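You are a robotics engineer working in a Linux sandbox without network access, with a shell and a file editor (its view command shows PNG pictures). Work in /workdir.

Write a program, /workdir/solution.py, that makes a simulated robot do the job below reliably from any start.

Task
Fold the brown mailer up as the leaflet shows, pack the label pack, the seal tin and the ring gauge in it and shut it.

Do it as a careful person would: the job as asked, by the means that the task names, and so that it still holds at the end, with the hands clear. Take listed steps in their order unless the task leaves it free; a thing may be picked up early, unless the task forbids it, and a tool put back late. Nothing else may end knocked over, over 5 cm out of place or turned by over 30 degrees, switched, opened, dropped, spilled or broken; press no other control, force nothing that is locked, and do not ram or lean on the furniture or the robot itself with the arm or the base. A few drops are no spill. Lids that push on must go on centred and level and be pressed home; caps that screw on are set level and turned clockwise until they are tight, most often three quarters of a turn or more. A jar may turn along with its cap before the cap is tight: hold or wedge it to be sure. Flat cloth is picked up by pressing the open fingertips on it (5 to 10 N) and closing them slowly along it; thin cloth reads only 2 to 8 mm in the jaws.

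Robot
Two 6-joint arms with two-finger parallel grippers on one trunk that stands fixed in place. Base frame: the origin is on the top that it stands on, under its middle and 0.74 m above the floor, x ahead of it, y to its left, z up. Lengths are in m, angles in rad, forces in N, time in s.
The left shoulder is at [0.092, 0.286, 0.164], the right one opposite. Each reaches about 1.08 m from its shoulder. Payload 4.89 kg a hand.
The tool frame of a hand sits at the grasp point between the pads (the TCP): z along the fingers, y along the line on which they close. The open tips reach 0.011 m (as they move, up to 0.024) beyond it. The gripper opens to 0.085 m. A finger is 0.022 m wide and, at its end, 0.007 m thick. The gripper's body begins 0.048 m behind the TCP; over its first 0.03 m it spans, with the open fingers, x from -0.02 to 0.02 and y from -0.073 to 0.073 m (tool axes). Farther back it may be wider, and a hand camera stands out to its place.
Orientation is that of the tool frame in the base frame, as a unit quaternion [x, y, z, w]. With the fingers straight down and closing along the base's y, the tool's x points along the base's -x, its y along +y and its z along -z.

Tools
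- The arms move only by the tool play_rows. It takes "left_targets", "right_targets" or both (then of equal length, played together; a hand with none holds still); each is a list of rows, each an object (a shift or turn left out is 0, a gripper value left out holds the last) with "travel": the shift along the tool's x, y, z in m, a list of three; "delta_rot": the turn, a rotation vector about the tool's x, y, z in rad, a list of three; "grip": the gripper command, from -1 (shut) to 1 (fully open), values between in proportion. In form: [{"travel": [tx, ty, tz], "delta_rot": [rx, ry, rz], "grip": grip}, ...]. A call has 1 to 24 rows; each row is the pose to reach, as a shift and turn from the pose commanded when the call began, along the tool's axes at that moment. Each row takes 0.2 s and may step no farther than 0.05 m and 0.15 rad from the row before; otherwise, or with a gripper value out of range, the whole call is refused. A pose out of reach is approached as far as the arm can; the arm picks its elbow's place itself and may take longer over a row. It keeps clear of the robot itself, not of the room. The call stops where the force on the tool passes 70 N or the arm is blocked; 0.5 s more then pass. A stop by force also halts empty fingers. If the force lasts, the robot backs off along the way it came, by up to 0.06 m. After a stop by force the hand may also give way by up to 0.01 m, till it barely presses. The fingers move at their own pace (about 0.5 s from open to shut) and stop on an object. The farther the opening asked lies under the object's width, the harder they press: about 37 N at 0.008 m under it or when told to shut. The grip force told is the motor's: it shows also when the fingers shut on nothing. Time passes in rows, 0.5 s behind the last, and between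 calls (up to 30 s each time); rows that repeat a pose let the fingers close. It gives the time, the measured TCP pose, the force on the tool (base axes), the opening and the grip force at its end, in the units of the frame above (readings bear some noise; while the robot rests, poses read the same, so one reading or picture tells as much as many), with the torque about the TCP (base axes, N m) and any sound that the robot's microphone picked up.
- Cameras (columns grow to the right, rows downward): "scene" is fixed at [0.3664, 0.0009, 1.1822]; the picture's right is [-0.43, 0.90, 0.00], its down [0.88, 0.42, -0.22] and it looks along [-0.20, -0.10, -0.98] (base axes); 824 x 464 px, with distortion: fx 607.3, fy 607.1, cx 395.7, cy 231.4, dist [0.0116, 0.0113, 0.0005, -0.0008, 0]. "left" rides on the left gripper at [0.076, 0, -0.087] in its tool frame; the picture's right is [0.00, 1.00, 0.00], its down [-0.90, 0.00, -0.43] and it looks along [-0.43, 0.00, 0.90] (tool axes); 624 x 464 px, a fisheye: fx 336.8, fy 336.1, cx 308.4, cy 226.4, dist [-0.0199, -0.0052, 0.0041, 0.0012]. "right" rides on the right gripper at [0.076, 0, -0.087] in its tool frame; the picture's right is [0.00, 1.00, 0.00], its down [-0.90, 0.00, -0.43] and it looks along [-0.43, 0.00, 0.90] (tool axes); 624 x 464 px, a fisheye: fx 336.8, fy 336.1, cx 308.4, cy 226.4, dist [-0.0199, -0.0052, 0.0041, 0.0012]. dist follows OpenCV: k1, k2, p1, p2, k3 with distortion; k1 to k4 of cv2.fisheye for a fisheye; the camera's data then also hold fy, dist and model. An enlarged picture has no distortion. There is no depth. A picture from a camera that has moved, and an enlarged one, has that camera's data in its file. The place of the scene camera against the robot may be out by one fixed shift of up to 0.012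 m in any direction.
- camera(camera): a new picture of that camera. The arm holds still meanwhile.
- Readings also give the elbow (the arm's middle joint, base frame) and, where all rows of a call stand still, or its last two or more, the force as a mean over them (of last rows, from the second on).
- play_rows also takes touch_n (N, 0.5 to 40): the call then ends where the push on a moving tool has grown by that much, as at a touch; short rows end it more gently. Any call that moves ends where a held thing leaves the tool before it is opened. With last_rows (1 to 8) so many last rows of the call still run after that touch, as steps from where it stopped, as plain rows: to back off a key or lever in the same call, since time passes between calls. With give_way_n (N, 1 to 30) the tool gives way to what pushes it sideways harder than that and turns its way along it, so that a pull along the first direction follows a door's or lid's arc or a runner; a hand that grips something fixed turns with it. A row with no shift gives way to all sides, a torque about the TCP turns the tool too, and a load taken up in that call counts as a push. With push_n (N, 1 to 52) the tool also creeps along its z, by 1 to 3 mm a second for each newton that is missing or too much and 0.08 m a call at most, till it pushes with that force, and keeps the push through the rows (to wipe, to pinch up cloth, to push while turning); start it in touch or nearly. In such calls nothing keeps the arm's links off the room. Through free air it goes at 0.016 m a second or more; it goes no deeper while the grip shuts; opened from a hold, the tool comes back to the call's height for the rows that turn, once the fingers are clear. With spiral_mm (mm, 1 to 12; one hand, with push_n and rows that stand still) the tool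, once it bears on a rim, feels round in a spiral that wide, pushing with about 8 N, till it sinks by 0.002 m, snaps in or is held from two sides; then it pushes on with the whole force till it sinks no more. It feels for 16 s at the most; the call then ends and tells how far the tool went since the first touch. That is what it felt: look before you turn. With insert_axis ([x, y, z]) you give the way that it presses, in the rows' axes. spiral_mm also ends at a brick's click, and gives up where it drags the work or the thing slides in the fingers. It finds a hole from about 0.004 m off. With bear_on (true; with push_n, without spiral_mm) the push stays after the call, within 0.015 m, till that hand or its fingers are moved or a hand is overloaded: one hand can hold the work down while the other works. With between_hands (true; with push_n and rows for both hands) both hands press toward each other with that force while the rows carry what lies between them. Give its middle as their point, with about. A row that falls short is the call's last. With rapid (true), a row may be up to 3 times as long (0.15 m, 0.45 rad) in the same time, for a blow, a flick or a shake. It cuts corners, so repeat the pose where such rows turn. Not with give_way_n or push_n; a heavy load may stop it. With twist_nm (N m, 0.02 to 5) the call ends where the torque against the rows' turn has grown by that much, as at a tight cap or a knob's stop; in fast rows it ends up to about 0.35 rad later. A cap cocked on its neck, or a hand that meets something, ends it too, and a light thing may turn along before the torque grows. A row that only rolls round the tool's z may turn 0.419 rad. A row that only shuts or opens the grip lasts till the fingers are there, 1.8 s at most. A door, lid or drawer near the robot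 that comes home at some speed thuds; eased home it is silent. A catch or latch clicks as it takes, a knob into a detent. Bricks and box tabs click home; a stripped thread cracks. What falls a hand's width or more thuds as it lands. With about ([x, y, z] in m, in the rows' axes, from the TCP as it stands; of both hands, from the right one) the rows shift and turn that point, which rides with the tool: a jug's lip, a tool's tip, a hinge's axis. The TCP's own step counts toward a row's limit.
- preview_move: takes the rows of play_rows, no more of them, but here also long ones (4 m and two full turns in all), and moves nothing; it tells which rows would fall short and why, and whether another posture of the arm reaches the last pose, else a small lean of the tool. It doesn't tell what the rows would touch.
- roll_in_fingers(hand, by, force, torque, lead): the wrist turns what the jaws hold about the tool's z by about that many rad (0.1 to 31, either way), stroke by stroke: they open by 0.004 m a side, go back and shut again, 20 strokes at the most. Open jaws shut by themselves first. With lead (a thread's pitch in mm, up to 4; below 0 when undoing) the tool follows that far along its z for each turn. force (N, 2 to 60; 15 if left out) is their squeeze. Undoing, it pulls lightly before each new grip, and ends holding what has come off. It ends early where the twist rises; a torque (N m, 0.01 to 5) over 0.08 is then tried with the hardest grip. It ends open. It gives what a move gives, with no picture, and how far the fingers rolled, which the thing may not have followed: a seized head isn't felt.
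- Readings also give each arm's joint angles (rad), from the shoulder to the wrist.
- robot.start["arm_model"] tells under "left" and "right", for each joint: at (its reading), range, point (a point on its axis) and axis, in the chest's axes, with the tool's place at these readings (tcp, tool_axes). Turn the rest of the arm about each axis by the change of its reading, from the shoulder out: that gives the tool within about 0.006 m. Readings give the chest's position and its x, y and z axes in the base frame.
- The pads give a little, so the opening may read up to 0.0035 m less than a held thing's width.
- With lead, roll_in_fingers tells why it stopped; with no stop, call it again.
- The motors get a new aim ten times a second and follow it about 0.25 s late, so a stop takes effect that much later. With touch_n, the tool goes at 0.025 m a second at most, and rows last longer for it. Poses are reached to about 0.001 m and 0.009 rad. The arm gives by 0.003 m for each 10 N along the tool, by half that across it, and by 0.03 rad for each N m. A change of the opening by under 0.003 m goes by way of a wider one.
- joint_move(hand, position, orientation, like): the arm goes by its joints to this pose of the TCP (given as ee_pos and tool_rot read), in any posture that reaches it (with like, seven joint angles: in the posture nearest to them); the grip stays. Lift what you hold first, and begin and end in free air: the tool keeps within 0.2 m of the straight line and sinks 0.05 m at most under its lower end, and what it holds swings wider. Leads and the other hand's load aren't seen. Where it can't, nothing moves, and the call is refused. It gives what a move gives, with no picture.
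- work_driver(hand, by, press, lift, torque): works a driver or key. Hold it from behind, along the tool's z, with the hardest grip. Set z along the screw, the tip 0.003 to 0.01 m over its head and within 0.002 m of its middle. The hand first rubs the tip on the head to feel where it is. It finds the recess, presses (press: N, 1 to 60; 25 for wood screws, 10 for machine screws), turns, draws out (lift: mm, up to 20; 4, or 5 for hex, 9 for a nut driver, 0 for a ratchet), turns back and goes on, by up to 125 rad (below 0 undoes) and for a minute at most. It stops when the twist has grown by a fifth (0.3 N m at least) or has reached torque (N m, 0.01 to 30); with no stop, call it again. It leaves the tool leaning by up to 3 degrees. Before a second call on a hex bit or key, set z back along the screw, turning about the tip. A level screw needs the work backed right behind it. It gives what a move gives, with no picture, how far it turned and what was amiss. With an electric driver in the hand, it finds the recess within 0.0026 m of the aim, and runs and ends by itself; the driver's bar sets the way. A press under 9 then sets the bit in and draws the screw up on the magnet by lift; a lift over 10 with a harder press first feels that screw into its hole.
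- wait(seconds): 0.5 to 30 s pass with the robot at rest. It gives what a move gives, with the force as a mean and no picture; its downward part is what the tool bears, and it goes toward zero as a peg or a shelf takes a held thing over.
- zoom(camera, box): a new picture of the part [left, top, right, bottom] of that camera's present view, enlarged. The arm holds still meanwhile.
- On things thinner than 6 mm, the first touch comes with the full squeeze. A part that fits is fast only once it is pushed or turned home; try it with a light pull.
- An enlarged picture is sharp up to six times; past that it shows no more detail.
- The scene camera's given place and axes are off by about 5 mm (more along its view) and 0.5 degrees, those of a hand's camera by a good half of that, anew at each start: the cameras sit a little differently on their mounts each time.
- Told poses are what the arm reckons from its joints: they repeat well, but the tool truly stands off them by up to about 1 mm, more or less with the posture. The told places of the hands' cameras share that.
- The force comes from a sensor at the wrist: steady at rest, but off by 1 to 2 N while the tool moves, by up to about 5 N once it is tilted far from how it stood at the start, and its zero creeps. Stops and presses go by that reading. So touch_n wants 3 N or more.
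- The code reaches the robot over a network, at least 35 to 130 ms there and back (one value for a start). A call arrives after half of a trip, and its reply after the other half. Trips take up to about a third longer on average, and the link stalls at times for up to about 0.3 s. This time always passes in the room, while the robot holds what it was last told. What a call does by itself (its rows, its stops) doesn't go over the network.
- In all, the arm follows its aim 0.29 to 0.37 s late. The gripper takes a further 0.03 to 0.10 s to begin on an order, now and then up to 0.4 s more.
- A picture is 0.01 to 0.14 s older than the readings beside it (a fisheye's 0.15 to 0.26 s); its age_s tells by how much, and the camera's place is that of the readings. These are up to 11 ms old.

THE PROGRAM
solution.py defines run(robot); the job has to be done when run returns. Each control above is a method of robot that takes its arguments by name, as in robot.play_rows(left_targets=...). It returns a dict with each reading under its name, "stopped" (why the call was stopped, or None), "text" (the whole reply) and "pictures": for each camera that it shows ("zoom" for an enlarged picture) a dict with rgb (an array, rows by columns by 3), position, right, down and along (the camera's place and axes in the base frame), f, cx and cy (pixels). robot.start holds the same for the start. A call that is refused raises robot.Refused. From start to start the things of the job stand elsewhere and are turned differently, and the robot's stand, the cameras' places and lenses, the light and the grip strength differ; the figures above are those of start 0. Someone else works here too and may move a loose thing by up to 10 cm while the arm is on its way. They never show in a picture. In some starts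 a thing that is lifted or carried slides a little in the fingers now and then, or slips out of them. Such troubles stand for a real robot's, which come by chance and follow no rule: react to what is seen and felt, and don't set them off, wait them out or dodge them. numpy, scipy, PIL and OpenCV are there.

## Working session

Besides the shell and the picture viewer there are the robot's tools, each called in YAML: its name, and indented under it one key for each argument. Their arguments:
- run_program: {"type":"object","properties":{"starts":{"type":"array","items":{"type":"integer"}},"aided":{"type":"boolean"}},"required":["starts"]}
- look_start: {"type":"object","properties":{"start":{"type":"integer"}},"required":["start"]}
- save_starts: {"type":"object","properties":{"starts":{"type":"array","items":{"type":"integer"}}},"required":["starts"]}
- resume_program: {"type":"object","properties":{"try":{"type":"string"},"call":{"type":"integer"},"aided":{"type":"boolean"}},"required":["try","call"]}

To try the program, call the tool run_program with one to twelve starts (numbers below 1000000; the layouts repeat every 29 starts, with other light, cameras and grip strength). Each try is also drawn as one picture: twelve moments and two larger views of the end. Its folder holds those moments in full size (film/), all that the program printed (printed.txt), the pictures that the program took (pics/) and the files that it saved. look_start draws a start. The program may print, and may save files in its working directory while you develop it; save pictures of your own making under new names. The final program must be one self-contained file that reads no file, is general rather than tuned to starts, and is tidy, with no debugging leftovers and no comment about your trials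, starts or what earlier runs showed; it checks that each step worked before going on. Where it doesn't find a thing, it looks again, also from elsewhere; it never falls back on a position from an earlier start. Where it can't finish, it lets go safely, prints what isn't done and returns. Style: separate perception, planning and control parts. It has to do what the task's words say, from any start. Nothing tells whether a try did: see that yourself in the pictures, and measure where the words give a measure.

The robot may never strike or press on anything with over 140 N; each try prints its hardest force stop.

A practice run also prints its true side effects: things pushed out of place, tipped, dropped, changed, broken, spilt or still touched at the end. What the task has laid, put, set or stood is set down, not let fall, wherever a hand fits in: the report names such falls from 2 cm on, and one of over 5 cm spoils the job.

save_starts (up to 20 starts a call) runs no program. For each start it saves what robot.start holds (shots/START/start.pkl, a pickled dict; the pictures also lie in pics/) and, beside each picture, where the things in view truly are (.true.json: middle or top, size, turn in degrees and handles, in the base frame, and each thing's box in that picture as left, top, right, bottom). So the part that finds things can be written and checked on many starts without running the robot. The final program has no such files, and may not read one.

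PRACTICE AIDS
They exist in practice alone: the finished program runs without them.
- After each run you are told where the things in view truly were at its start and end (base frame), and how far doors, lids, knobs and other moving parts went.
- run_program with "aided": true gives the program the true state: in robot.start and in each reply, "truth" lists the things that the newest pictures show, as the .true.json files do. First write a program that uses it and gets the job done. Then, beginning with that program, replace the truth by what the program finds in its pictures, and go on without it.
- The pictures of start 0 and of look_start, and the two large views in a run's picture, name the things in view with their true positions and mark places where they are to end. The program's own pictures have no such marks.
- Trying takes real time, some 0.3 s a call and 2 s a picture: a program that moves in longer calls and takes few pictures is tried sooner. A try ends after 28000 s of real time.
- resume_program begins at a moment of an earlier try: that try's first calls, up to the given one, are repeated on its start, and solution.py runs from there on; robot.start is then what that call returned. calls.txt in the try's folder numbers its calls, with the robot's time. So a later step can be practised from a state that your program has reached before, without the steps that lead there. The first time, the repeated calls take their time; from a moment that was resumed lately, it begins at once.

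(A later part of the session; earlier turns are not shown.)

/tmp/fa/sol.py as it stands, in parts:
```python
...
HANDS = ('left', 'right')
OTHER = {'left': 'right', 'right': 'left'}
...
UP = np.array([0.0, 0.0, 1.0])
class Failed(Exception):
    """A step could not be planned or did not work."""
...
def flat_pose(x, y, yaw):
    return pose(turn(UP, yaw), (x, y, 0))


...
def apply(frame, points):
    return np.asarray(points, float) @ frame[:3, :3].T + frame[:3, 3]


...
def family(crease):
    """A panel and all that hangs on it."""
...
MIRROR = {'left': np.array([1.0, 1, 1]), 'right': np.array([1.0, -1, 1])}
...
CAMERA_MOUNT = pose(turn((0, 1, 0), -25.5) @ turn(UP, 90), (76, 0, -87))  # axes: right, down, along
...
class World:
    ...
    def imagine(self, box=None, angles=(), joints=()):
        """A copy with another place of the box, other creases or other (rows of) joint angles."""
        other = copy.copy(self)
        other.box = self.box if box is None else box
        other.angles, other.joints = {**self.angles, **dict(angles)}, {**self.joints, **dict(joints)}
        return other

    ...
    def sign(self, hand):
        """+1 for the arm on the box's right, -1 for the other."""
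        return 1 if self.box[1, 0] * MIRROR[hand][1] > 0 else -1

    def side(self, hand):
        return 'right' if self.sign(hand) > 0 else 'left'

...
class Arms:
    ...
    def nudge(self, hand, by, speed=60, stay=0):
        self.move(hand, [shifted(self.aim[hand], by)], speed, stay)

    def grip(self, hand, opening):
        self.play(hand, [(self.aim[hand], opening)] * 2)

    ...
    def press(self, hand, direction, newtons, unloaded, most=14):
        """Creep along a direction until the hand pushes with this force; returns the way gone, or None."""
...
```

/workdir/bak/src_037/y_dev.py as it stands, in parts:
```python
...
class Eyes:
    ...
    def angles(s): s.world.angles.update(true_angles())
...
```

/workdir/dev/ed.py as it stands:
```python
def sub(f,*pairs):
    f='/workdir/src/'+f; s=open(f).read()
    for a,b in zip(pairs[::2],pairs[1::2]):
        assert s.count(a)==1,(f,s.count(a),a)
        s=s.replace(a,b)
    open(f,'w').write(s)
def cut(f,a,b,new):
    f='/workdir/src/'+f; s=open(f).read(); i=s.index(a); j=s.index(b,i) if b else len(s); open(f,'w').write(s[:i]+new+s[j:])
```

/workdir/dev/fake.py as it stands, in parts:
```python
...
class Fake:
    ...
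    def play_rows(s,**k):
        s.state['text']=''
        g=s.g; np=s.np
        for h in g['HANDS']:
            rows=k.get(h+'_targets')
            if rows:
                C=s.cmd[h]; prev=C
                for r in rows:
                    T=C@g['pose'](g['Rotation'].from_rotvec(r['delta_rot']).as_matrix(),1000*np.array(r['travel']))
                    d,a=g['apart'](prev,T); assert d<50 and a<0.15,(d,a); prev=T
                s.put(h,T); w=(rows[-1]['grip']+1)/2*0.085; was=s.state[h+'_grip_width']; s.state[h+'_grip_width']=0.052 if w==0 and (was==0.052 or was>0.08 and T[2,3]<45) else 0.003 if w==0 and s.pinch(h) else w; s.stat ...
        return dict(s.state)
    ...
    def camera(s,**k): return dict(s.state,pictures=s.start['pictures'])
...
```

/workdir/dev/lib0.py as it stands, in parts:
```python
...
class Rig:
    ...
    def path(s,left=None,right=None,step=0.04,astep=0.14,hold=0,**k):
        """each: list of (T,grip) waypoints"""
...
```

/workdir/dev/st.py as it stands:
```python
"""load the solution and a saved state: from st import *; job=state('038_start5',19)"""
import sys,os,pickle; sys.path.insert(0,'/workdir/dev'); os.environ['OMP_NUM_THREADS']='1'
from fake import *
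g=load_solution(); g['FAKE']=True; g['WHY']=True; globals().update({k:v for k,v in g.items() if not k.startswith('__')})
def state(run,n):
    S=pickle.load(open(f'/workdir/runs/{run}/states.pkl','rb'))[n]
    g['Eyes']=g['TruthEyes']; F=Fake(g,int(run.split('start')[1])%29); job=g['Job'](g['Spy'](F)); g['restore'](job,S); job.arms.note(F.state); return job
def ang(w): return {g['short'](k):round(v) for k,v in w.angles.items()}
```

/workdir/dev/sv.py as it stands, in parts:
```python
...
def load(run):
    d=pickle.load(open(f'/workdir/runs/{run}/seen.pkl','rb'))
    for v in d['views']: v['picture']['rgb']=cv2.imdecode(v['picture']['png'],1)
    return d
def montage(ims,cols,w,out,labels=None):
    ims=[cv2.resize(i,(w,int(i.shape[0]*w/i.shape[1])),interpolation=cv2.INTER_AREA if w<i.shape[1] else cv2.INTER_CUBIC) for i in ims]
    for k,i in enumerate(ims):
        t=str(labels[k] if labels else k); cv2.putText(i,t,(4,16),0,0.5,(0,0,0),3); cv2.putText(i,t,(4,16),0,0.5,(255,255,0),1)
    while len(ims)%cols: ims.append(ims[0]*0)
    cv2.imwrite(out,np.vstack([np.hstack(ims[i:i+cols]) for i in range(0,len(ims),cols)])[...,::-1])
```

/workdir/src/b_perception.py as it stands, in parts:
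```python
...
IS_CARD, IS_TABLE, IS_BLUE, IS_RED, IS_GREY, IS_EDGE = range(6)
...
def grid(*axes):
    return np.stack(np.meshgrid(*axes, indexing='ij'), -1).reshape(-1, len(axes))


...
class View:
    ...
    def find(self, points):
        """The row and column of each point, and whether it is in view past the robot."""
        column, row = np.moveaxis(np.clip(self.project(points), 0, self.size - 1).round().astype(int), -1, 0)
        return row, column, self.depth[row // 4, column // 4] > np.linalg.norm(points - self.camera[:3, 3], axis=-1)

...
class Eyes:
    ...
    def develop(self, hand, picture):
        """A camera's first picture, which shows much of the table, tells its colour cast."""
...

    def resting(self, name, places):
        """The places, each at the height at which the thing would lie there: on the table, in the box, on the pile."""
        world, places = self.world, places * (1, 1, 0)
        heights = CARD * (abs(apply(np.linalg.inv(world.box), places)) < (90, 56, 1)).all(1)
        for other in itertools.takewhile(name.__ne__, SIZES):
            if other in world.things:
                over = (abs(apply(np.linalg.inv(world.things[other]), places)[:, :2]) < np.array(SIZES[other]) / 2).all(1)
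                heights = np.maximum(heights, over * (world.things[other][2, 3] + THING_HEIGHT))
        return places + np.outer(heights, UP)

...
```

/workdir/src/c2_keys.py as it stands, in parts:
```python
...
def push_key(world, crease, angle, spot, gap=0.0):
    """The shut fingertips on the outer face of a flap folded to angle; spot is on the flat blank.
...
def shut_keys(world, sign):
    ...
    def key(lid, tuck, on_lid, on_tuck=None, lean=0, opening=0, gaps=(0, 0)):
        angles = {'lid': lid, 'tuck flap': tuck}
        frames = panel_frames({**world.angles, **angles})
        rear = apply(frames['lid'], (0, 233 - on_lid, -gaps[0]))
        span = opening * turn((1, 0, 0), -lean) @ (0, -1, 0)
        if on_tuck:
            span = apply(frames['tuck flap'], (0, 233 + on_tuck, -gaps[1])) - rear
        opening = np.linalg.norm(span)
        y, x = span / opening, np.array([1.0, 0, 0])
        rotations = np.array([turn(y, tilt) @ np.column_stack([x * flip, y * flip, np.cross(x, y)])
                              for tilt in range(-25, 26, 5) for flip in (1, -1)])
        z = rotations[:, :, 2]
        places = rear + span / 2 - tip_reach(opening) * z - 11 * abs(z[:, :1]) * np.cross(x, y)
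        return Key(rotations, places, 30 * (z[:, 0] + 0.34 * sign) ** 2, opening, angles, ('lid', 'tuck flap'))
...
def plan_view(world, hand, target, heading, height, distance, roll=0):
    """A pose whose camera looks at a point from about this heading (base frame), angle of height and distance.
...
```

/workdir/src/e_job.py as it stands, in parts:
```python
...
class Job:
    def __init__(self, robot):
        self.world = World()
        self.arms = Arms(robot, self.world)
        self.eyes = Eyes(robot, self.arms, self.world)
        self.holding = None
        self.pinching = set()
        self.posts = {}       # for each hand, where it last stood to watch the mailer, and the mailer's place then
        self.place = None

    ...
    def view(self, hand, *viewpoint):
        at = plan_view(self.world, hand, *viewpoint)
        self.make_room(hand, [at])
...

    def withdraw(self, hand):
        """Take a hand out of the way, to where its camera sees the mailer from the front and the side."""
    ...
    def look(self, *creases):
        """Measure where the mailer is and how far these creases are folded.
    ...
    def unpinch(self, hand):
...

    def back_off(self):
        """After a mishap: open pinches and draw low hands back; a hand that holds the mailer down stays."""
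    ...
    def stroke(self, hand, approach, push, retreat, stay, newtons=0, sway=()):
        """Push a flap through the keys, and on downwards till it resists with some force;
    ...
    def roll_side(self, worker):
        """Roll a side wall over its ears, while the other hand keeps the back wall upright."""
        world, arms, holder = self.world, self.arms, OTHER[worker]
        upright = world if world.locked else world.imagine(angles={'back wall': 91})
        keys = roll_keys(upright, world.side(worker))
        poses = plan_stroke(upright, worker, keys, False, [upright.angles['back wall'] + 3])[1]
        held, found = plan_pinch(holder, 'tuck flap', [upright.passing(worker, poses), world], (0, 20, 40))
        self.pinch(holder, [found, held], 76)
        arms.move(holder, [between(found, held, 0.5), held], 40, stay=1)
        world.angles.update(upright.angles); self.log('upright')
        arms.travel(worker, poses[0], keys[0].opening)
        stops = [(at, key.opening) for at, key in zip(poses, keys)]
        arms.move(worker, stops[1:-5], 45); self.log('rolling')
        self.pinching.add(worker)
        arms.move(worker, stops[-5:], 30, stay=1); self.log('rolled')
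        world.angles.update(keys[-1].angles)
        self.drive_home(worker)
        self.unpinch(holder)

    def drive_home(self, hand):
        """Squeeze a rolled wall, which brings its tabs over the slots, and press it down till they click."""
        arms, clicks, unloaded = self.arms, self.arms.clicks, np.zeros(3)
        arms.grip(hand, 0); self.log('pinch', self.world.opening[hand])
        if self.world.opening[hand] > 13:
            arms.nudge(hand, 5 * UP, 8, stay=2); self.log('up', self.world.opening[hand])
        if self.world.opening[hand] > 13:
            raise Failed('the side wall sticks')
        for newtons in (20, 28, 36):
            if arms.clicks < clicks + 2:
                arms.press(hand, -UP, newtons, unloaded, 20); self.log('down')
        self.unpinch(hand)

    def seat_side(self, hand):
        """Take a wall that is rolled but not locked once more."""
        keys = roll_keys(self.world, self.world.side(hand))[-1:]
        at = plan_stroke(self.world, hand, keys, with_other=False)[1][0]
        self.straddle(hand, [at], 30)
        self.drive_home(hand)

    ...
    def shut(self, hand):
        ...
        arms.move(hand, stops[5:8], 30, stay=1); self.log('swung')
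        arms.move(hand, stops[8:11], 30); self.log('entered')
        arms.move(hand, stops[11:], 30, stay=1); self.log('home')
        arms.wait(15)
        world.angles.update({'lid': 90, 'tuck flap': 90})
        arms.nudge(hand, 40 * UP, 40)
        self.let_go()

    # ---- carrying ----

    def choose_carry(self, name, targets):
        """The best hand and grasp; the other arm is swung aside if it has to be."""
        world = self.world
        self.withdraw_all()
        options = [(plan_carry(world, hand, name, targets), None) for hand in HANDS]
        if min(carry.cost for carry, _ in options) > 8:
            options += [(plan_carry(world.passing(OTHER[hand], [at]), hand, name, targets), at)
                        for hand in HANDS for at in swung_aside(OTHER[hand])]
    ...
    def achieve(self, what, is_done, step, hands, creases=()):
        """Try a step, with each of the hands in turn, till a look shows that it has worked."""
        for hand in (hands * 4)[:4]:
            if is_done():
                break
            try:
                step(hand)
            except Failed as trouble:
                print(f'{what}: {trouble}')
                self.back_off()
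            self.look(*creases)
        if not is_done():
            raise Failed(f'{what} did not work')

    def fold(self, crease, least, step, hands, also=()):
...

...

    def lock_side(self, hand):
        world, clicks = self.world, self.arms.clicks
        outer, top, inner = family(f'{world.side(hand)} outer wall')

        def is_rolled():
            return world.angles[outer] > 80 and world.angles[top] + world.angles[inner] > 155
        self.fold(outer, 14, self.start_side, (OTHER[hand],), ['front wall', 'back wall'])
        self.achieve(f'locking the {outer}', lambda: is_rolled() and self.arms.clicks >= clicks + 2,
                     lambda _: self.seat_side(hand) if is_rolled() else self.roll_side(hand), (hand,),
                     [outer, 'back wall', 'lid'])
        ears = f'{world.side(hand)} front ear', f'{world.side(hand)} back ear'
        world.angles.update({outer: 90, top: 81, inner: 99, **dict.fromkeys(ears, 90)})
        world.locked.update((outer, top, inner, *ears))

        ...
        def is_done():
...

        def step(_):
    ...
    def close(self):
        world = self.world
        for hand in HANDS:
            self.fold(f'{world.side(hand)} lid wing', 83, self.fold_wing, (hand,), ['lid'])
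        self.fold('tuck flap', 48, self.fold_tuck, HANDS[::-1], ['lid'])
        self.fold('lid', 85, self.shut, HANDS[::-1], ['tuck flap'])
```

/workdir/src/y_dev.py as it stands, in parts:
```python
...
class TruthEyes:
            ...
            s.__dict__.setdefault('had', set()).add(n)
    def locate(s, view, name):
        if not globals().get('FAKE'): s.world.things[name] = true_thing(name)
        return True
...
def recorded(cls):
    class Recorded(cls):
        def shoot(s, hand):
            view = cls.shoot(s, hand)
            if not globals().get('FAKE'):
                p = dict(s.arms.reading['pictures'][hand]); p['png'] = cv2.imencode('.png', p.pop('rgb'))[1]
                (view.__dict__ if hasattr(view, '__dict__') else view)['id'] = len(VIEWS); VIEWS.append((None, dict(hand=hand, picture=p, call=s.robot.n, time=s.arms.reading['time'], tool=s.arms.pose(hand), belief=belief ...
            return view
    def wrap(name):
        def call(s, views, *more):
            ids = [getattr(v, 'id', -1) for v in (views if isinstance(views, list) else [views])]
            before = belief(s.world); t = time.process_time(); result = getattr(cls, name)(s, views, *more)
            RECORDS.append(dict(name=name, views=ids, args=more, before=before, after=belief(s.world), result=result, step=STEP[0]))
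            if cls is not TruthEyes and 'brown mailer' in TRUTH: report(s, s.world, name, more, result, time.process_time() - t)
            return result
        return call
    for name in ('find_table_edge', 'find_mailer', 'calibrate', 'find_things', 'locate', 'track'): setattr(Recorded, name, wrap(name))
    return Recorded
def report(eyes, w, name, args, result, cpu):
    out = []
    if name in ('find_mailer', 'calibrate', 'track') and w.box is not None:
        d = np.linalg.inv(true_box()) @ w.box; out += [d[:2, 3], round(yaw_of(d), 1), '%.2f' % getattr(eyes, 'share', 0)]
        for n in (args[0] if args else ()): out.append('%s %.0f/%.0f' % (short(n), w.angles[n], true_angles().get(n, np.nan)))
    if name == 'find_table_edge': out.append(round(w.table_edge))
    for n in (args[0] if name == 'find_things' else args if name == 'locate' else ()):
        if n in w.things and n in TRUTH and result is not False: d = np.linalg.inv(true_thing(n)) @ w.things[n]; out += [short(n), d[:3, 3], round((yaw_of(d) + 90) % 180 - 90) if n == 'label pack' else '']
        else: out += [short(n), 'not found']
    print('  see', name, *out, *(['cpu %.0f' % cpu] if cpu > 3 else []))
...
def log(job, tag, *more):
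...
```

```bash
cd /workdir; python3 - <<'E'
import sys; sys.path.insert(0,'dev')
from ed import *
sub('e_job.py',"""        upright = world if world.locked else world.imagine(angles={'back wall': 91})
""","""        upright = world.imagine(angles={'back wall': 91, 'lid': 0, 'tuck flap': 0})
""","""False, [upright.angles['back wall'] + 3])[1]""","""False, [95])[1]""")
cut('e_job.py','    def drive_home','    def seat_side','''    def drive_home(self, hand):
        """Squeeze a rolled wall, which brings its tabs over the slots, and press it down till both click."""
        world, arms = self.world, self.arms
        arms.grip(hand, 0); self.log('pinch', world.opening[hand])
        if world.opening[hand] > 13:
            arms.nudge(hand, 5 * UP, 8, stay=2); self.log('up', world.opening[hand])
        if not 7 < world.opening[hand] < 13:
            raise Failed('the side wall is not rolled over')
        self.rolled.add(hand)
        for newtons, most in ((20, 20), (30, 10), (38, 8), (46, 8), (54, 8)):
            if arms.clicks >= 2 or arms.press(hand, -UP, newtons, np.zeros(3), most) is None:
                break
            self.log('down')
        self.unpinch(hand)

''')
cut('e_job.py','    def lock_side','        ears = ','''    def lock_side(self, hand):
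        world, self.arms.clicks = self.world, 0
        outer, top, inner = family(f'{world.side(hand)} outer wall')

        def is_rolled():
            return hand in self.rolled and world.angles[outer] > 80
        self.fold(outer, 14, self.start_side, (OTHER[hand],), ['front wall', 'back wall'])
        self.achieve(f'locking the {outer}', lambda: is_rolled() and self.arms.clicks >= 2,
                     lambda _: self.seat_side(hand) if is_rolled() else self.roll_side(hand), (hand,),
                     [outer, 'back wall', 'lid'])
''')
sub('e_job.py',"""        self.pinching = set()
""","""        self.pinching = set()
        self.rolled = set()   # the hands that have felt their side wall rolled over
""")
sub('y_dev.py',"s.state","s.state") if 0 else None
E
sed -i 's/0.003 if w==0 and s.pinch(h) else w/(0.0095 if s.state.update() or s.pinch(h) and s.state["text"] else 0.003) if w==0 and s.pinch(h) else w/' dev/fake.py
dev/B; cat dev/pt.py; for s in 30 38; do grep -v '^ *$' runs/043_start$s/printed.txt | awk '/^== /{p=0} /^== .* (folding the lid|folding the tuck)/{p=1}  p' | cut -c1-150 ; done
```

```text
"""replay recorded views through the perception: pt.py what runs..."""
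from sv import *
from st import *
import time, types
def mkview(eyes,v):
    w=eyes.world; w.joints=dict(v['belief']['joints']); w.opening=dict(v['belief']['opening'])
    return eyes.develop(v['hand'],v['picture'])
def tangles(v): return {n:v['truth']['brown mailer '+n]['now'] for n in PANELS if 'brown mailer '+n in v['truth'] and 'now' in v['truth']['brown mailer '+n] and v['seen_at']['brown mailer '+n]>=v['call']-3}
def tthing(v,n): t=v['truth'][n]; return pose(turn(UP,t['yaw']),np.array(t['centre'])*1000-(0,0,8))
def boxerr(w,v): d=np.linalg.inv(v['box'])@w.box; return '(%4.1f %4.1f %4.1f)'%(d[0,3],d[1,3],yaw_of(d))
def thingerr(w,v,n):
    if n not in w.things: return short(n)+' none'
    T=tthing(v,n); d=w.things[n][:3,3]-T[:3,3]; return short(n)+'(%.0f %.0f %.0f%s)'%(*d,' %.0f'%((yaw_of(np.linalg.inv(T)@w.things[n])+90)%180-90) if n=='label pack' else '')
def draw(eyes,view,scale=2):
    w=eyes.world; im=cv2.resize((view.rgb-4).clip(0,255).astype(np.uint8),None,fx=scale,fy=scale,interpolation=cv2.INTER_CUBIC)
    m=cv2.resize((view.depth<1e3).astype(np.uint8),im.shape[1::-1],interpolation=0)>0; im[m]=im[m]*0.7+np.array([50,0,50])
    e=visible_edges(view,placed_panels(w.box,w.angles))
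    for p,o in zip(e.pixel,e.outline): cv2.circle(im,tuple(((p+.5)*scale-.5).round().astype(int).tolist()),1,(255,255,0) if o else (0,255,255),-1)
    return im
def survey(run,things=True):
    d=load(run); V=d['views']; w=World(); eyes=Eyes(None,None,w); out=[run[4:]]; t=time.time(); R={r['name']:r for r in d['records'][3::-1]}
    ids=R['find_things']['views'] if 'find_things' in R else list(range(min(8,len(V))))
    views=[mkview(eyes,V[i]) for i in ids]; last=V[ids[-1]]
    eyes.find_table_edge(views[:2]); out+=['edge %+.0f'%(w.table_edge-V[2]['belief']['table_edge'])]
    out+=[eyes.find_mailer(views[:2]),boxerr(w,last)]
    s=eyes.fit_box(views[2:],{},True); out+=['%.2f'%s,boxerr(w,last)]
    for h in HANDS: out+=[np.round(eyes.mounts[h][:3,3],1),np.round(np.degrees(Rotation.from_matrix(eyes.mounts[h][:3,:3]).as_rotvec()),2).tolist()]
    if things:
        for v in views: v.camera=v.told@eyes.mounts[v.hand]
        for n in SIZES: eyes.find_things(views,[n]); out+=[thingerr(w,last,n),'%.2f/%.2f'%tuple(eyes.last[:-3:-1])]
    out+=['%.0fs'%(time.time()-t)]
    return d,eyes,views,' '.join(map(str,out))
def replay(run,drawn=()):
    d,eyes,views,text=survey(run if run[:3]=='038' or int(run[:3])>41 else '038'+run[3:],False); d=load(run); V=d['views']; w=eyes.world; out=[]; ims=[]
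    for k,r in enumerate(d['records']):
        if r['name'] not in ('track','locate') or not r['views'] or drawn and k not in drawn: continue
        w.__dict__.update(copy.deepcopy(r['before'])); t=time.time(); views=[mkview(eyes,V[i]) for i in r['views']]; v=V[r['views'][-1]]
        if r['name']=='track':
            s=eyes.track(views,*r['args']); T=tangles(v)
            out.append(f"{k}:{len(views)}v {s:.2f}{boxerr(w,v)} "+' '.join('%s%.0f%+.0f'%(short(n).upper() if n in r['args'][0] else short(n),T[n],w.angles[n]-T[n]) for n in T if 'top' not in n and abs(w.angles[n]-T[n])>(2.5 if n in r['args'][0] else 3.5))+(' tilt%d'%v['truth']['brown mailer']['tilt'] if v['truth']['brown mailer']['tilt'] else '')+(' %.0fs'%(time.time()-t) if time.time()-t>3 else ''))
        else:
            ok=eyes.locate(views[0],*r['args']); out.append(f"{k}:{thingerr(w,v,r['args'][0]) if ok else 'MISS'}{eyes.last[-1]:.2f}")
        if drawn: ims+=[draw(eyes,x) for x in views]
    if drawn: montage(ims,3 if len(ims)>4 else 2,620 if len(ims)>4 else 800,'/tmp/a.png')
    return run[4:]+' '+' | '.join(out).replace('( ','(').replace('  ',' ')
if __name__=='__main__':
    if sys.argv[1]=='draw': print(replay(sys.argv[2],[int(k) for k in sys.argv[3:]]))
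    else:
      for run in sys.argv[2:]:
        print(replay(run) if sys.argv[1]=='track' else survey(run)[3],flush=True)
== 19 folding the tuck flap 422
434 1060s tucked F [1,3,26] [-6,-3,2] tf=103
  see track [-0.3 -2.3] 0.3 0.94 tf 60/60 lid -1/-0
445 1083s after F [2,-3,0] [-4,-1,1] tf=60 box [0 2 2] 0 0
== 20 folding the lid 445
453 1108s astride F [1,2,23] [-2,1,4] tf=76
454 1112s 36 F [1,1,22] [-2,2,4] lid=22 tf=98
  # 455 play_rows stopped in row 9 (right hand): the held thing left the tool; the commanded pose is now the measured one
457 1118s swung F [2,1,17] [-4,-2,4] lid=38 tf=128 rlw=89
458 1120s entered F [2,1,17] [-2,0,4] lid=56 tf=123
459 1123s home F [3,1,17] [-2,0,7] lid=84 tf=60
  see track [ 0.9 -0.6] -0.1 0.97 lid 55/55 tf 55/59
477 1179s astride F [0,-3,1] [-3,5,26] bw=91 lid=54 tf=82
478 1182s 36 F [0,-2,0] [-3,4,26] tf=88
479 1184s swung F [0,-4,1] [-3,4,26] lid=58 tf=122
480 1187s entered F [1,-3,0] [-3,4,26] lid=68 tf=109
481 1190s home F [0,0,7] [-3,3,26] lid=92 tf=88
  see track [-0.1 -1.2] -0.1 0.95 lid 82/92 tf 92/88
folding the lid: the right hand has no room at pose 2 of 16
  see track [-0.1 -0.5] -0.1 0.94 lid 81/92 tf 92/88
folding the lid: the left hand has no room at pose 2 of 16
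  see track [-0.1 -0.8] -0.1 0.94 lid 82/92 tf 92/88
498 1228s after F [1,-2,0] [-5,-1,1] 
Giving up: folding the lid did not work. Not done: shut the mailer
MB 210 cpu 81
BRIEF 3:stmx0 10:ltlowx3 12:ltrowx2 13:stmx0 14:ptlpx2 20:ftlx4 last 20 folding the lid
== 20 folding the tuck flap 457
469 1168s tucked F [1,4,26] [-3,0,5] tf=103
  see track [0.2 0.8] -0.6 0.97 tf 61/60 lid -2/0
480 1191s after F [2,1,-1] [0,0,2] tf=60
== 21 folding the lid 480
488 1212s astride F [0,4,25] [0,0,2] lid=1 tf=76 box [ 0 -2  2] 0 0
489 1216s 36 F [1,4,24] [1,0,5] lid=34 tf=89 box [ 0 -2  2] 0 0
  # 490 play_rows stopped in row 9 (right hand): the held thing left the tool; the commanded pose is now the measured one
492 1222s swung F [2,4,25] [-1,-3,3] lid=49 tf=122 box [-1 -2  2] 0 0
493 1224s entered F [1,3,25] [-2,-1,5] lid=66 tf=114 box [ 0 -2  2] 0 0
494 1227s home F [2,4,26] [1,0,6] lid=91 tf=88 box [-1 -2  2] 0 0
  see track [1.1 0.5] -0.5 0.95 lid 81/91 tf 91/88
folding the lid: the left hand has no room at pose 2 of 16
  see track [1.1 0.5] -0.5 0.95 lid 81/91 tf 91/88
folding the lid: the right hand has no room at pose 2 of 16
  see track [1.1 0.5] -0.6 0.95 lid 81/91 tf 91/88
folding the lid: the left hand has no room at pose 2 of 16
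  see track [1.1 0.5] -0.5 0.96 lid 81/91 tf 91/88
516 1268s after F [2,1,-1] [0,0,2] 
Giving up: folding the lid did not work. Not done: shut the mailer
MB 206 cpu 79
BRIEF 4:stmx0 11:ltlowx4 13:ltrowx2 14:stmx0 21:ftlx4 last 21 folding the lid
```

```bash
cd /workdir; python3 - <<'E'
s=open('dev/pt.py').read()
s=s.replace("    return eyes.develop(v['hand'],v['picture'])","    view=eyes.develop(v['hand'],v['picture']); view.rgb=v['picture']['rgb']+4.0; return view")
open('dev/pt.py','w').write(s)
import sys; sys.path.insert(0,'dev')
from ed import *
sub('c2_keys.py',"""        angles = {'lid': lid, 'tuck flap': tuck}
""","""        angles = {'lid': lid, 'tuck flap': tuck, 'back wall': world.angles['back wall'] if any(gaps) else 90}
""")
E
dev/B; cat dev/sv.py; dev/P - <<'E'
from sv import *
d=load('043_start38'); print([(k,r['name'],r['step']) for k,r in enumerate(d['records'])][-7:])
E
```

```text
"""recorded views"""
import pickle, cv2, numpy as np, sys, os
def load(run):
    d=pickle.load(open(f'/workdir/runs/{run}/seen.pkl','rb'))
    for v in d['views']: v['picture']['rgb']=cv2.imdecode(v['picture']['png'],1)
    return d
def montage(ims,cols,w,out,labels=None):
    ims=[cv2.resize(i,(w,int(i.shape[0]*w/i.shape[1])),interpolation=cv2.INTER_AREA if w<i.shape[1] else cv2.INTER_CUBIC) for i in ims]
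    for k,i in enumerate(ims):
        t=str(labels[k] if labels else k); cv2.putText(i,t,(4,16),0,0.5,(0,0,0),3); cv2.putText(i,t,(4,16),0,0.5,(255,255,0),1)
    while len(ims)%cols: ims.append(ims[0]*0)
    cv2.imwrite(out,np.vstack([np.hstack(ims[i:i+cols]) for i in range(0,len(ims),cols)])[...,::-1])
[(34, 'track', 'folding the right lid wing'), (35, 'track', 'folding the left lid wing'), (36, 'track', 'folding the tuck flap'), (37, 'track', 'folding the lid'), (38, 'track', 'folding the lid'), (39, 'track', 'folding the lid'), (40, 'track', 'folding the lid')]
```

```bash
cd /workdir; dev/P dev/pt.py draw 043_start38 37; cp /tmp/a.png /tmp/b.png; dev/P - <<'E'
from sv import *
d=load('043_start38'); r=d['records'][37]; ims=[d['views'][i]['picture']['rgb'][100:330,150:470] for i in r['views']]
d=load('043_start30'); r=d['records'][-1]; ims+=[d['views'][i]['picture']['rgb'][100:330,150:470] for i in r['views']]
b=cv2.imread('/tmp/b.png')[...,::-1]; h,w=b.shape[:2]; ims+=[b[int(h*100/464):int(h*330/464),int(w/2*150/624)+k*w//2:int(w/2*470/624)+k*w//2].copy() for k in (0,1)]
ims=[cv2.resize(i,(640,460),interpolation=cv2.INTER_CUBIC) for i in ims]
montage(ims,2,640,'/tmp/a.png')
E
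```

```text
start38 37:2v 1.00(1.1 0.5 -0.5) 
```

View /tmp/a.png

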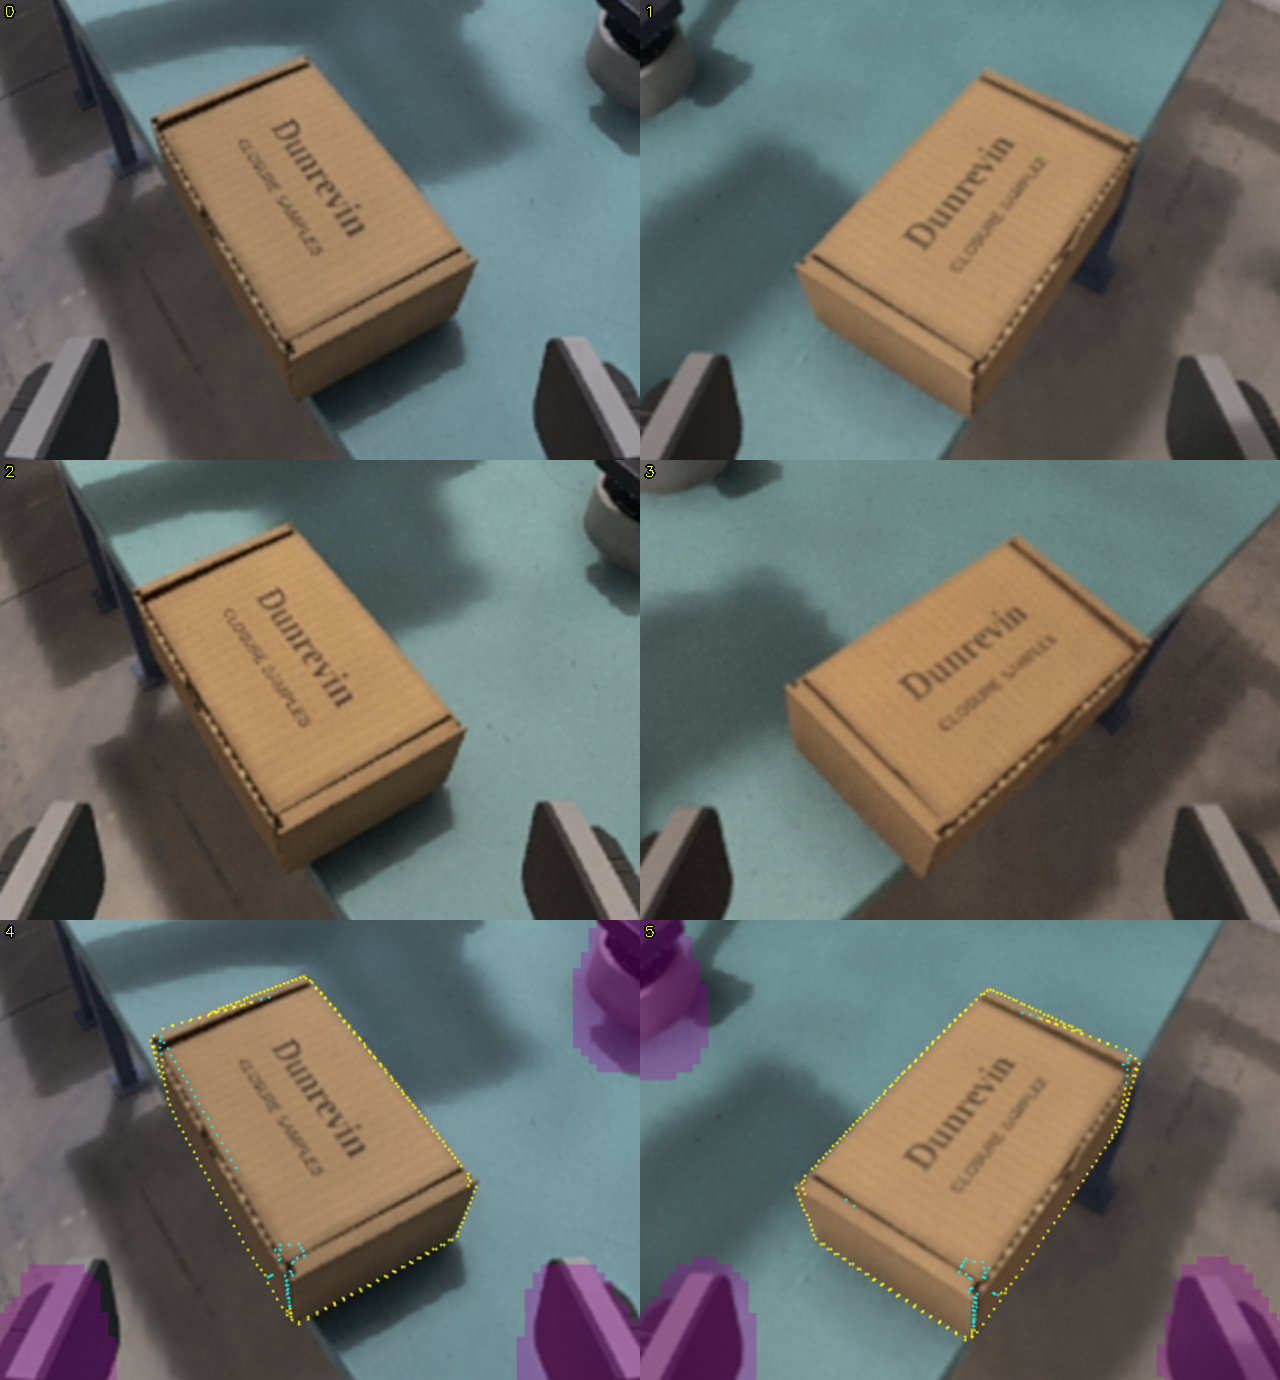

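```bash
cd /workdir; for s in 30 38; do grep -v '^ *$' runs/043_start$s/printed.txt | awk '/^== /{p=0} /^== .* (packing|lid wing)/{p=1}  p' | cut -c1-150 ; done
```

```text
== 14 packing the label pack 288
  see locate lp [-0.3 -2.2  0. ] 0
  # 295 play_rows left hand out of reach, approached as far as the arm can: row 4 (row 4: the arm would meet the robot's body; short by 0.004 m and 0.
  see locate lp [-1.4 -0.3  0. ] 1
304 759s grip right 51.9 F [2,-4,0] [1,1,2] 
309 768s felt 0.8 F [1,-4,0] [1,1,3] 
  see locate lp [-1.7  1.   0. ] 1
  see track [-0.2  0. ] 0.2 0.86
  see locate lp [ 0.9 -0.5  0. ] -1
325 797s grip right 51.9 F [2,-3,1] [1,0,1] 
332 813s felt 1.6 F [2,-3,0] [-1,-1,3] 
  see locate lp [1.  0.8 0. ] -1
  see track [-0.1  0.1] 0.3 0.85
341 824s after F [2,-3,0] [-4,-1,0] 
== 15 packing the seal tin 341
  see locate st [-0.9 -1.1  0. ] 
348 845s grip right 51.1 F [1,-3,0] [-2,-1,1] 
356 864s felt 2.6 F [1,-3,0] [-2,0,6] 
  see locate st [-1.3 -0.6  0. ] 
  see track [-0.1  0.1] 0.3 0.85
366 881s after F [1,-3,1] [-4,-1,0] 
== 16 packing the ring gauge 366
  see locate rg [ 1.2 -0.7  0. ] 
372 894s grip left 52.6 F [-2,3,-2] [-4,-1,1] 
379 909s felt 2.4 F [0,-1,3] [-5,-1,1] 
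  see locate rg [ 0.6 -0.7  0. ] 
  see track [-0.1  0.2] 0.2 0.86
388 921s after F [1,-4,1] [-4,-1,1] 
== 17 folding the right lid wing 388
395 952s over F [1,-2,0] [-2,1,1] rlw=152
  see track [ 0.6 -0.1] -0.1 0.96 rlw 87/85 lid 1/1
405 970s after F [1,-2,0] [-4,0,1] rlw=85
== 18 folding the left lid wing 405
412 1002s over F [1,1,0] [-3,-1,1] tf=0 llw=153 box [ 0 -5  2] 1 0
  see track [-0.3 -0.3] -0.0 0.95 llw 94/91 lid -2/-1
422 1022s after F [2,-3,1] [-4,0,1] llw=91
== 15 packing the label pack 357
  see locate lp [3.  0.8 0. ] 1
362 900s grip right 52.1 F [2,1,0] [1,0,1]  box [-1 -2  2] 0 0
369 916s felt 1.7 F [2,1,0] [-1,0,5]  box [-1 -2  2] 0 0
  see locate lp [ 1.4 -0.8  0. ] -1
  see track [0.7 1.6] -0.4 0.96
379 933s after F [2,1,0] [0,0,2]  box [-1 -2  2] 0 0
== 16 packing the seal tin 379
  see locate st [-3.1 -0.7  0. ] 
385 951s grip left 52.1 F [-1,0,0] [0,0,2]  box [-1 -2  2] 0 0
391 965s felt 1.7 F [0,1,2] [0,0,2]  box [-1 -2  2] 0 0
  see locate st [-2.9  0.5  0. ] 
  see track [0.7 1.6] -0.4 0.96
401 982s after F [2,2,0] [0,0,2] 
== 17 packing the ring gauge 401
  see locate rg [2.  1.1 0. ] 
407 998s grip left 52.8 F [0,1,2] [0,0,2] 
413 1013s felt 1.6 F [-1,1,2] [0,0,2] 
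  see locate rg [1.4 2.3 0. ] 
  see track [0.7 1.6] -0.4 0.96
423 1031s after F [2,1,0] [0,0,2]  box [-1 -2  2] 0 0
== 18 folding the right lid wing 423
430 1062s over F [1,0,0] [-2,0,1] lid=0 rlw=154 box [-2 -5  2] 0 0
  see track [1.2 1.6] -0.6 0.97 rlw 93/92 lid -0/-0
440 1080s after F [2,1,0] [0,0,2] rlw=92 box [-1 -2  2] 0 0
== 19 folding the left lid wing 440
447 1112s over F [1,1,0] [-1,-1,1] llw=156 box [-1 -5  2] 0 0
  see track [0.4 0.8] -0.6 0.97 llw 95/93 lid -2/-1
457 1130s after F [2,1,0] [0,0,2] llw=93
```

```bash
cd /workdir; python3 - <<'E'
import sys; sys.path.insert(0,'dev')
from ed import *
sub('b_perception.py','''    def resting(self, name, places):''','''    def sees_shut(self, view):
        """Whether a low view shows no card just above the far rim, where a lid that is ajar would stand out."""
        world, eye = self.world, view.camera[:3, 3]
        far = -np.sign(apply(np.linalg.inv(world.box), eye)[0])
        row, column, seen = view.find(apply(world.box, grid([82 * far], np.arange(-50, -25, 3), [81])))
        self.last = view.kinds[row, column, IS_CARD]
        return seen.all() and view.kinds[row, column, IS_CARD].mean() < 0.4

    def resting(self, name, places):''')
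sub('e_job.py','''        self.fold('lid', 85, self.shut, HANDS[::-1], ['tuck flap'])
''','''        self.fold('lid', 74, self.shut, HANDS[::-1], ['tuck flap'])
        self.achieve('pressing the lid home', self.is_shut, self.press_lid, HANDS, ['lid'])
''','''    # ---- carrying ----
''','''    def press_lid(self, hand):
        world = self.world
        keys = [push_key(world, 'lid', angle, (0, 190), gap) for angle, gap in ((74, 12), (78, 0), (86, 0), (93, 0))]
        self.stroke(hand, keys[0], keys[1:], keys[:1], 20)

    def is_shut(self):
        for hand in HANDS:
            with contextlib.suppress(Failed):
                middle = apply(self.world.box, (0, -20, 70))
                return self.eyes.sees_shut(self.view(hand, middle, 68 * MIRROR[hand][1], 20, 320, 180))
        return False

    # ---- carrying ----
''','''        for hand in (hands * 4)[:4]:
            if is_done():
                break
            try:
                step(hand)
            except Failed as trouble:
                print(f'{what}: {trouble}')
                self.back_off()
            self.look(*creases)
        if not is_done():
''','''        for hand in (hands * 4)[:4]:
            if is_done():
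                return
            try:
                step(hand)
            except Failed as trouble:
                print(f'{what}: {trouble}')
                self.back_off()
            self.look(*creases)
        if not is_done():
''')
sub('y_dev.py',"    def locate(s, view, name):\n        if not globals","    def sees_shut(s, view): return True\n    def locate(s, view, name):\n        if not globals",
"'find_things', 'locate', 'track'): setattr","'find_things', 'locate', 'track', 'sees_shut'): setattr",
"    if name == 'find_table_edge':","    if name == 'sees_shut': out += [result, eyes.last]\n    if name == 'find_table_edge':",
"for n in (args[0] if args else ()): out","for n in (args[0] if args else ()): out")
E
dev/B; cat > /tmp/v.py <<'E'
from st import *
job=state('043_start38',21); w=job.world; w.angles.update({'lid':90,'tuck flap':90})
for x in (322,342,370):
  w.box=flat_pose(x,0,90)
  for hand in HANDS:
    for roll in (0,180):
        m=apply(w.box,(0,-20,70)); T=plan_view(w,hand,m,68*MIRROR[hand][1],20,320,roll); C=T@CAMERA_MOUNT; d=C[:3,3]-m
        print(x,hand,roll,np.round(T[:3,3]),'heading',round(np.degrees(np.arctan2(d[1],d[0]))),'elev',round(np.degrees(np.arcsin(d[2]/320))),np.round(T[:3,2],2).tolist())
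w.box=flat_pose(342,0,90)
for h in HANDS: job.press_lid(h); job.withdraw(h)
print(job.is_shut())
E
dev/P /tmp/v.py
```

```text
322 left 0 [421. 195. 121.] heading 68 elev 25 [-0.37, -0.92, -0.1]
322 left 180 [407. 162. 198.] heading 68 elev 25 [-0.27, -0.66, -0.7]
322 right 0 [ 421. -195.  121.] heading -68 elev 25 [-0.37, 0.92, -0.1]
322 right 180 [ 407. -162.  198.] heading -68 elev 25 [-0.27, 0.66, -0.7]
342 left 0 [441. 195. 121.] heading 68 elev 25 [-0.37, -0.92, -0.1]
342 left 180 [427. 162. 198.] heading 68 elev 25 [-0.27, -0.66, -0.7]
342 right 0 [ 441. -195.  121.] heading -68 elev 25 [-0.37, 0.92, -0.1]
342 right 180 [ 427. -162.  198.] heading -68 elev 25 [-0.27, 0.66, -0.7]
370 left 0 [469. 195. 121.] heading 68 elev 25 [-0.37, -0.92, -0.1]
370 left 180 [455. 162. 198.] heading 68 elev 25 [-0.27, -0.66, -0.7]
370 right 0 [ 469. -195.  121.] heading -68 elev 25 [-0.37, 0.92, -0.1]
370 right 180 [ 455. -162.  198.] heading -68 elev 25 [-0.27, 0.66, -0.7]
  plan left 1.2 (0,0|90)
  plan right 1.2 (0,0|90)
True
```

```bash
cd /workdir; python3 - <<'E'
import sys; sys.path.insert(0,'dev')
from ed import *
sub('e_job.py','''        self.fold('lid', 74, self.shut, HANDS[::-1], ['tuck flap'])
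        self.achieve('pressing the lid home', self.is_shut, self.press_lid, HANDS, ['lid'])
''','''        self.achieve('shutting the lid', lambda: world.angles['lid'] > 74 and self.is_shut(),
                     lambda hand: self.press_lid(hand) if world.angles['lid'] > 74 else self.shut(hand),
                     HANDS[::-1], ['lid', 'tuck flap'])
''')
E
dev/B; time dev/FA 0 3 15 22 27 24 5 6 12 13 17 18
```

```text
0:   places [353.   0.] [322.   0.]|BRIEF 13:stmx0 last 20 shutting the lid|MB 150 cpu 49.9 sim 760|
3:   places [353.   0.] [321.   0.]|BRIEF 14:stmx0 last 21 shutting the lid|MB 150 cpu 48.7 sim 766|
15:   places [353.   0.] [323.   0.]|BRIEF 13:stmx0 last 20 shutting the lid|MB 152 cpu 52.6 sim 781|
22:   places [353. -20.] [323. -20.]|BRIEF 13:stmx0 last 20 shutting the lid|MB 149 cpu 51.0 sim 777|
27:   places [353.   0.] [322.   0.]|BRIEF 14:stmx0 last 21 shutting the lid|MB 150 cpu 54.5 sim 764|
24:   places [353. -20.] [322. -20.]|BRIEF 14:stmx0 last 21 shutting the lid|MB 150 cpu 48.4 sim 823|
5:   places [353. -40.] [344. -40.]|BRIEF 3:stmx0 13:stmx0 last 20 shutting the lid|MB 151 cpu 39.4 sim 720|
6:   places [353.   0.] [342.   0.]|BRIEF 3:stmx0 13:stmx0 last 20 shutting the lid|MB 149 cpu 39.4 sim 705|
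12:   places [353.   0.] [342.   0.]|BRIEF 3:stmx0 13:stmx0 last 20 shutting the lid|MB 149 cpu 38.2 sim 720|
13:   places [353.   0.] [342.   0.]|BRIEF 3:stmx0 13:stmx0 last 20 shutting the lid|MB 150 cpu 40.7 sim 717|
17:   places [353.   0.] [342.   0.]|BRIEF 4:stmx0 14:stmx0 last 21 shutting the lid|MB 150 cpu 38.8 sim 748|
18:   places [353. -40.] [342. -40.]|  travel from [-12.   5. 104.  61.  53.  29.] [-158.9  -90.3  248.6] {}|  travel to [  66.   59.   40.   87.   80. -139.] [420.1 118.   49.3] {}|  travel from [-12.   5. 104.  61.  53.  29.] [-158.9  -90.3  248.6] {}|  travel to [  66.   59.   40.   87.   80. -139.] [420.1 118.   49.3] {}|BRIEF 3:stmx0 13:stmx0 last 20 shutting the lid|MB 152 cpu 55.0 sim 748|
real	4m54.945s
user	9m13.431s
sys	0m3.300s
```

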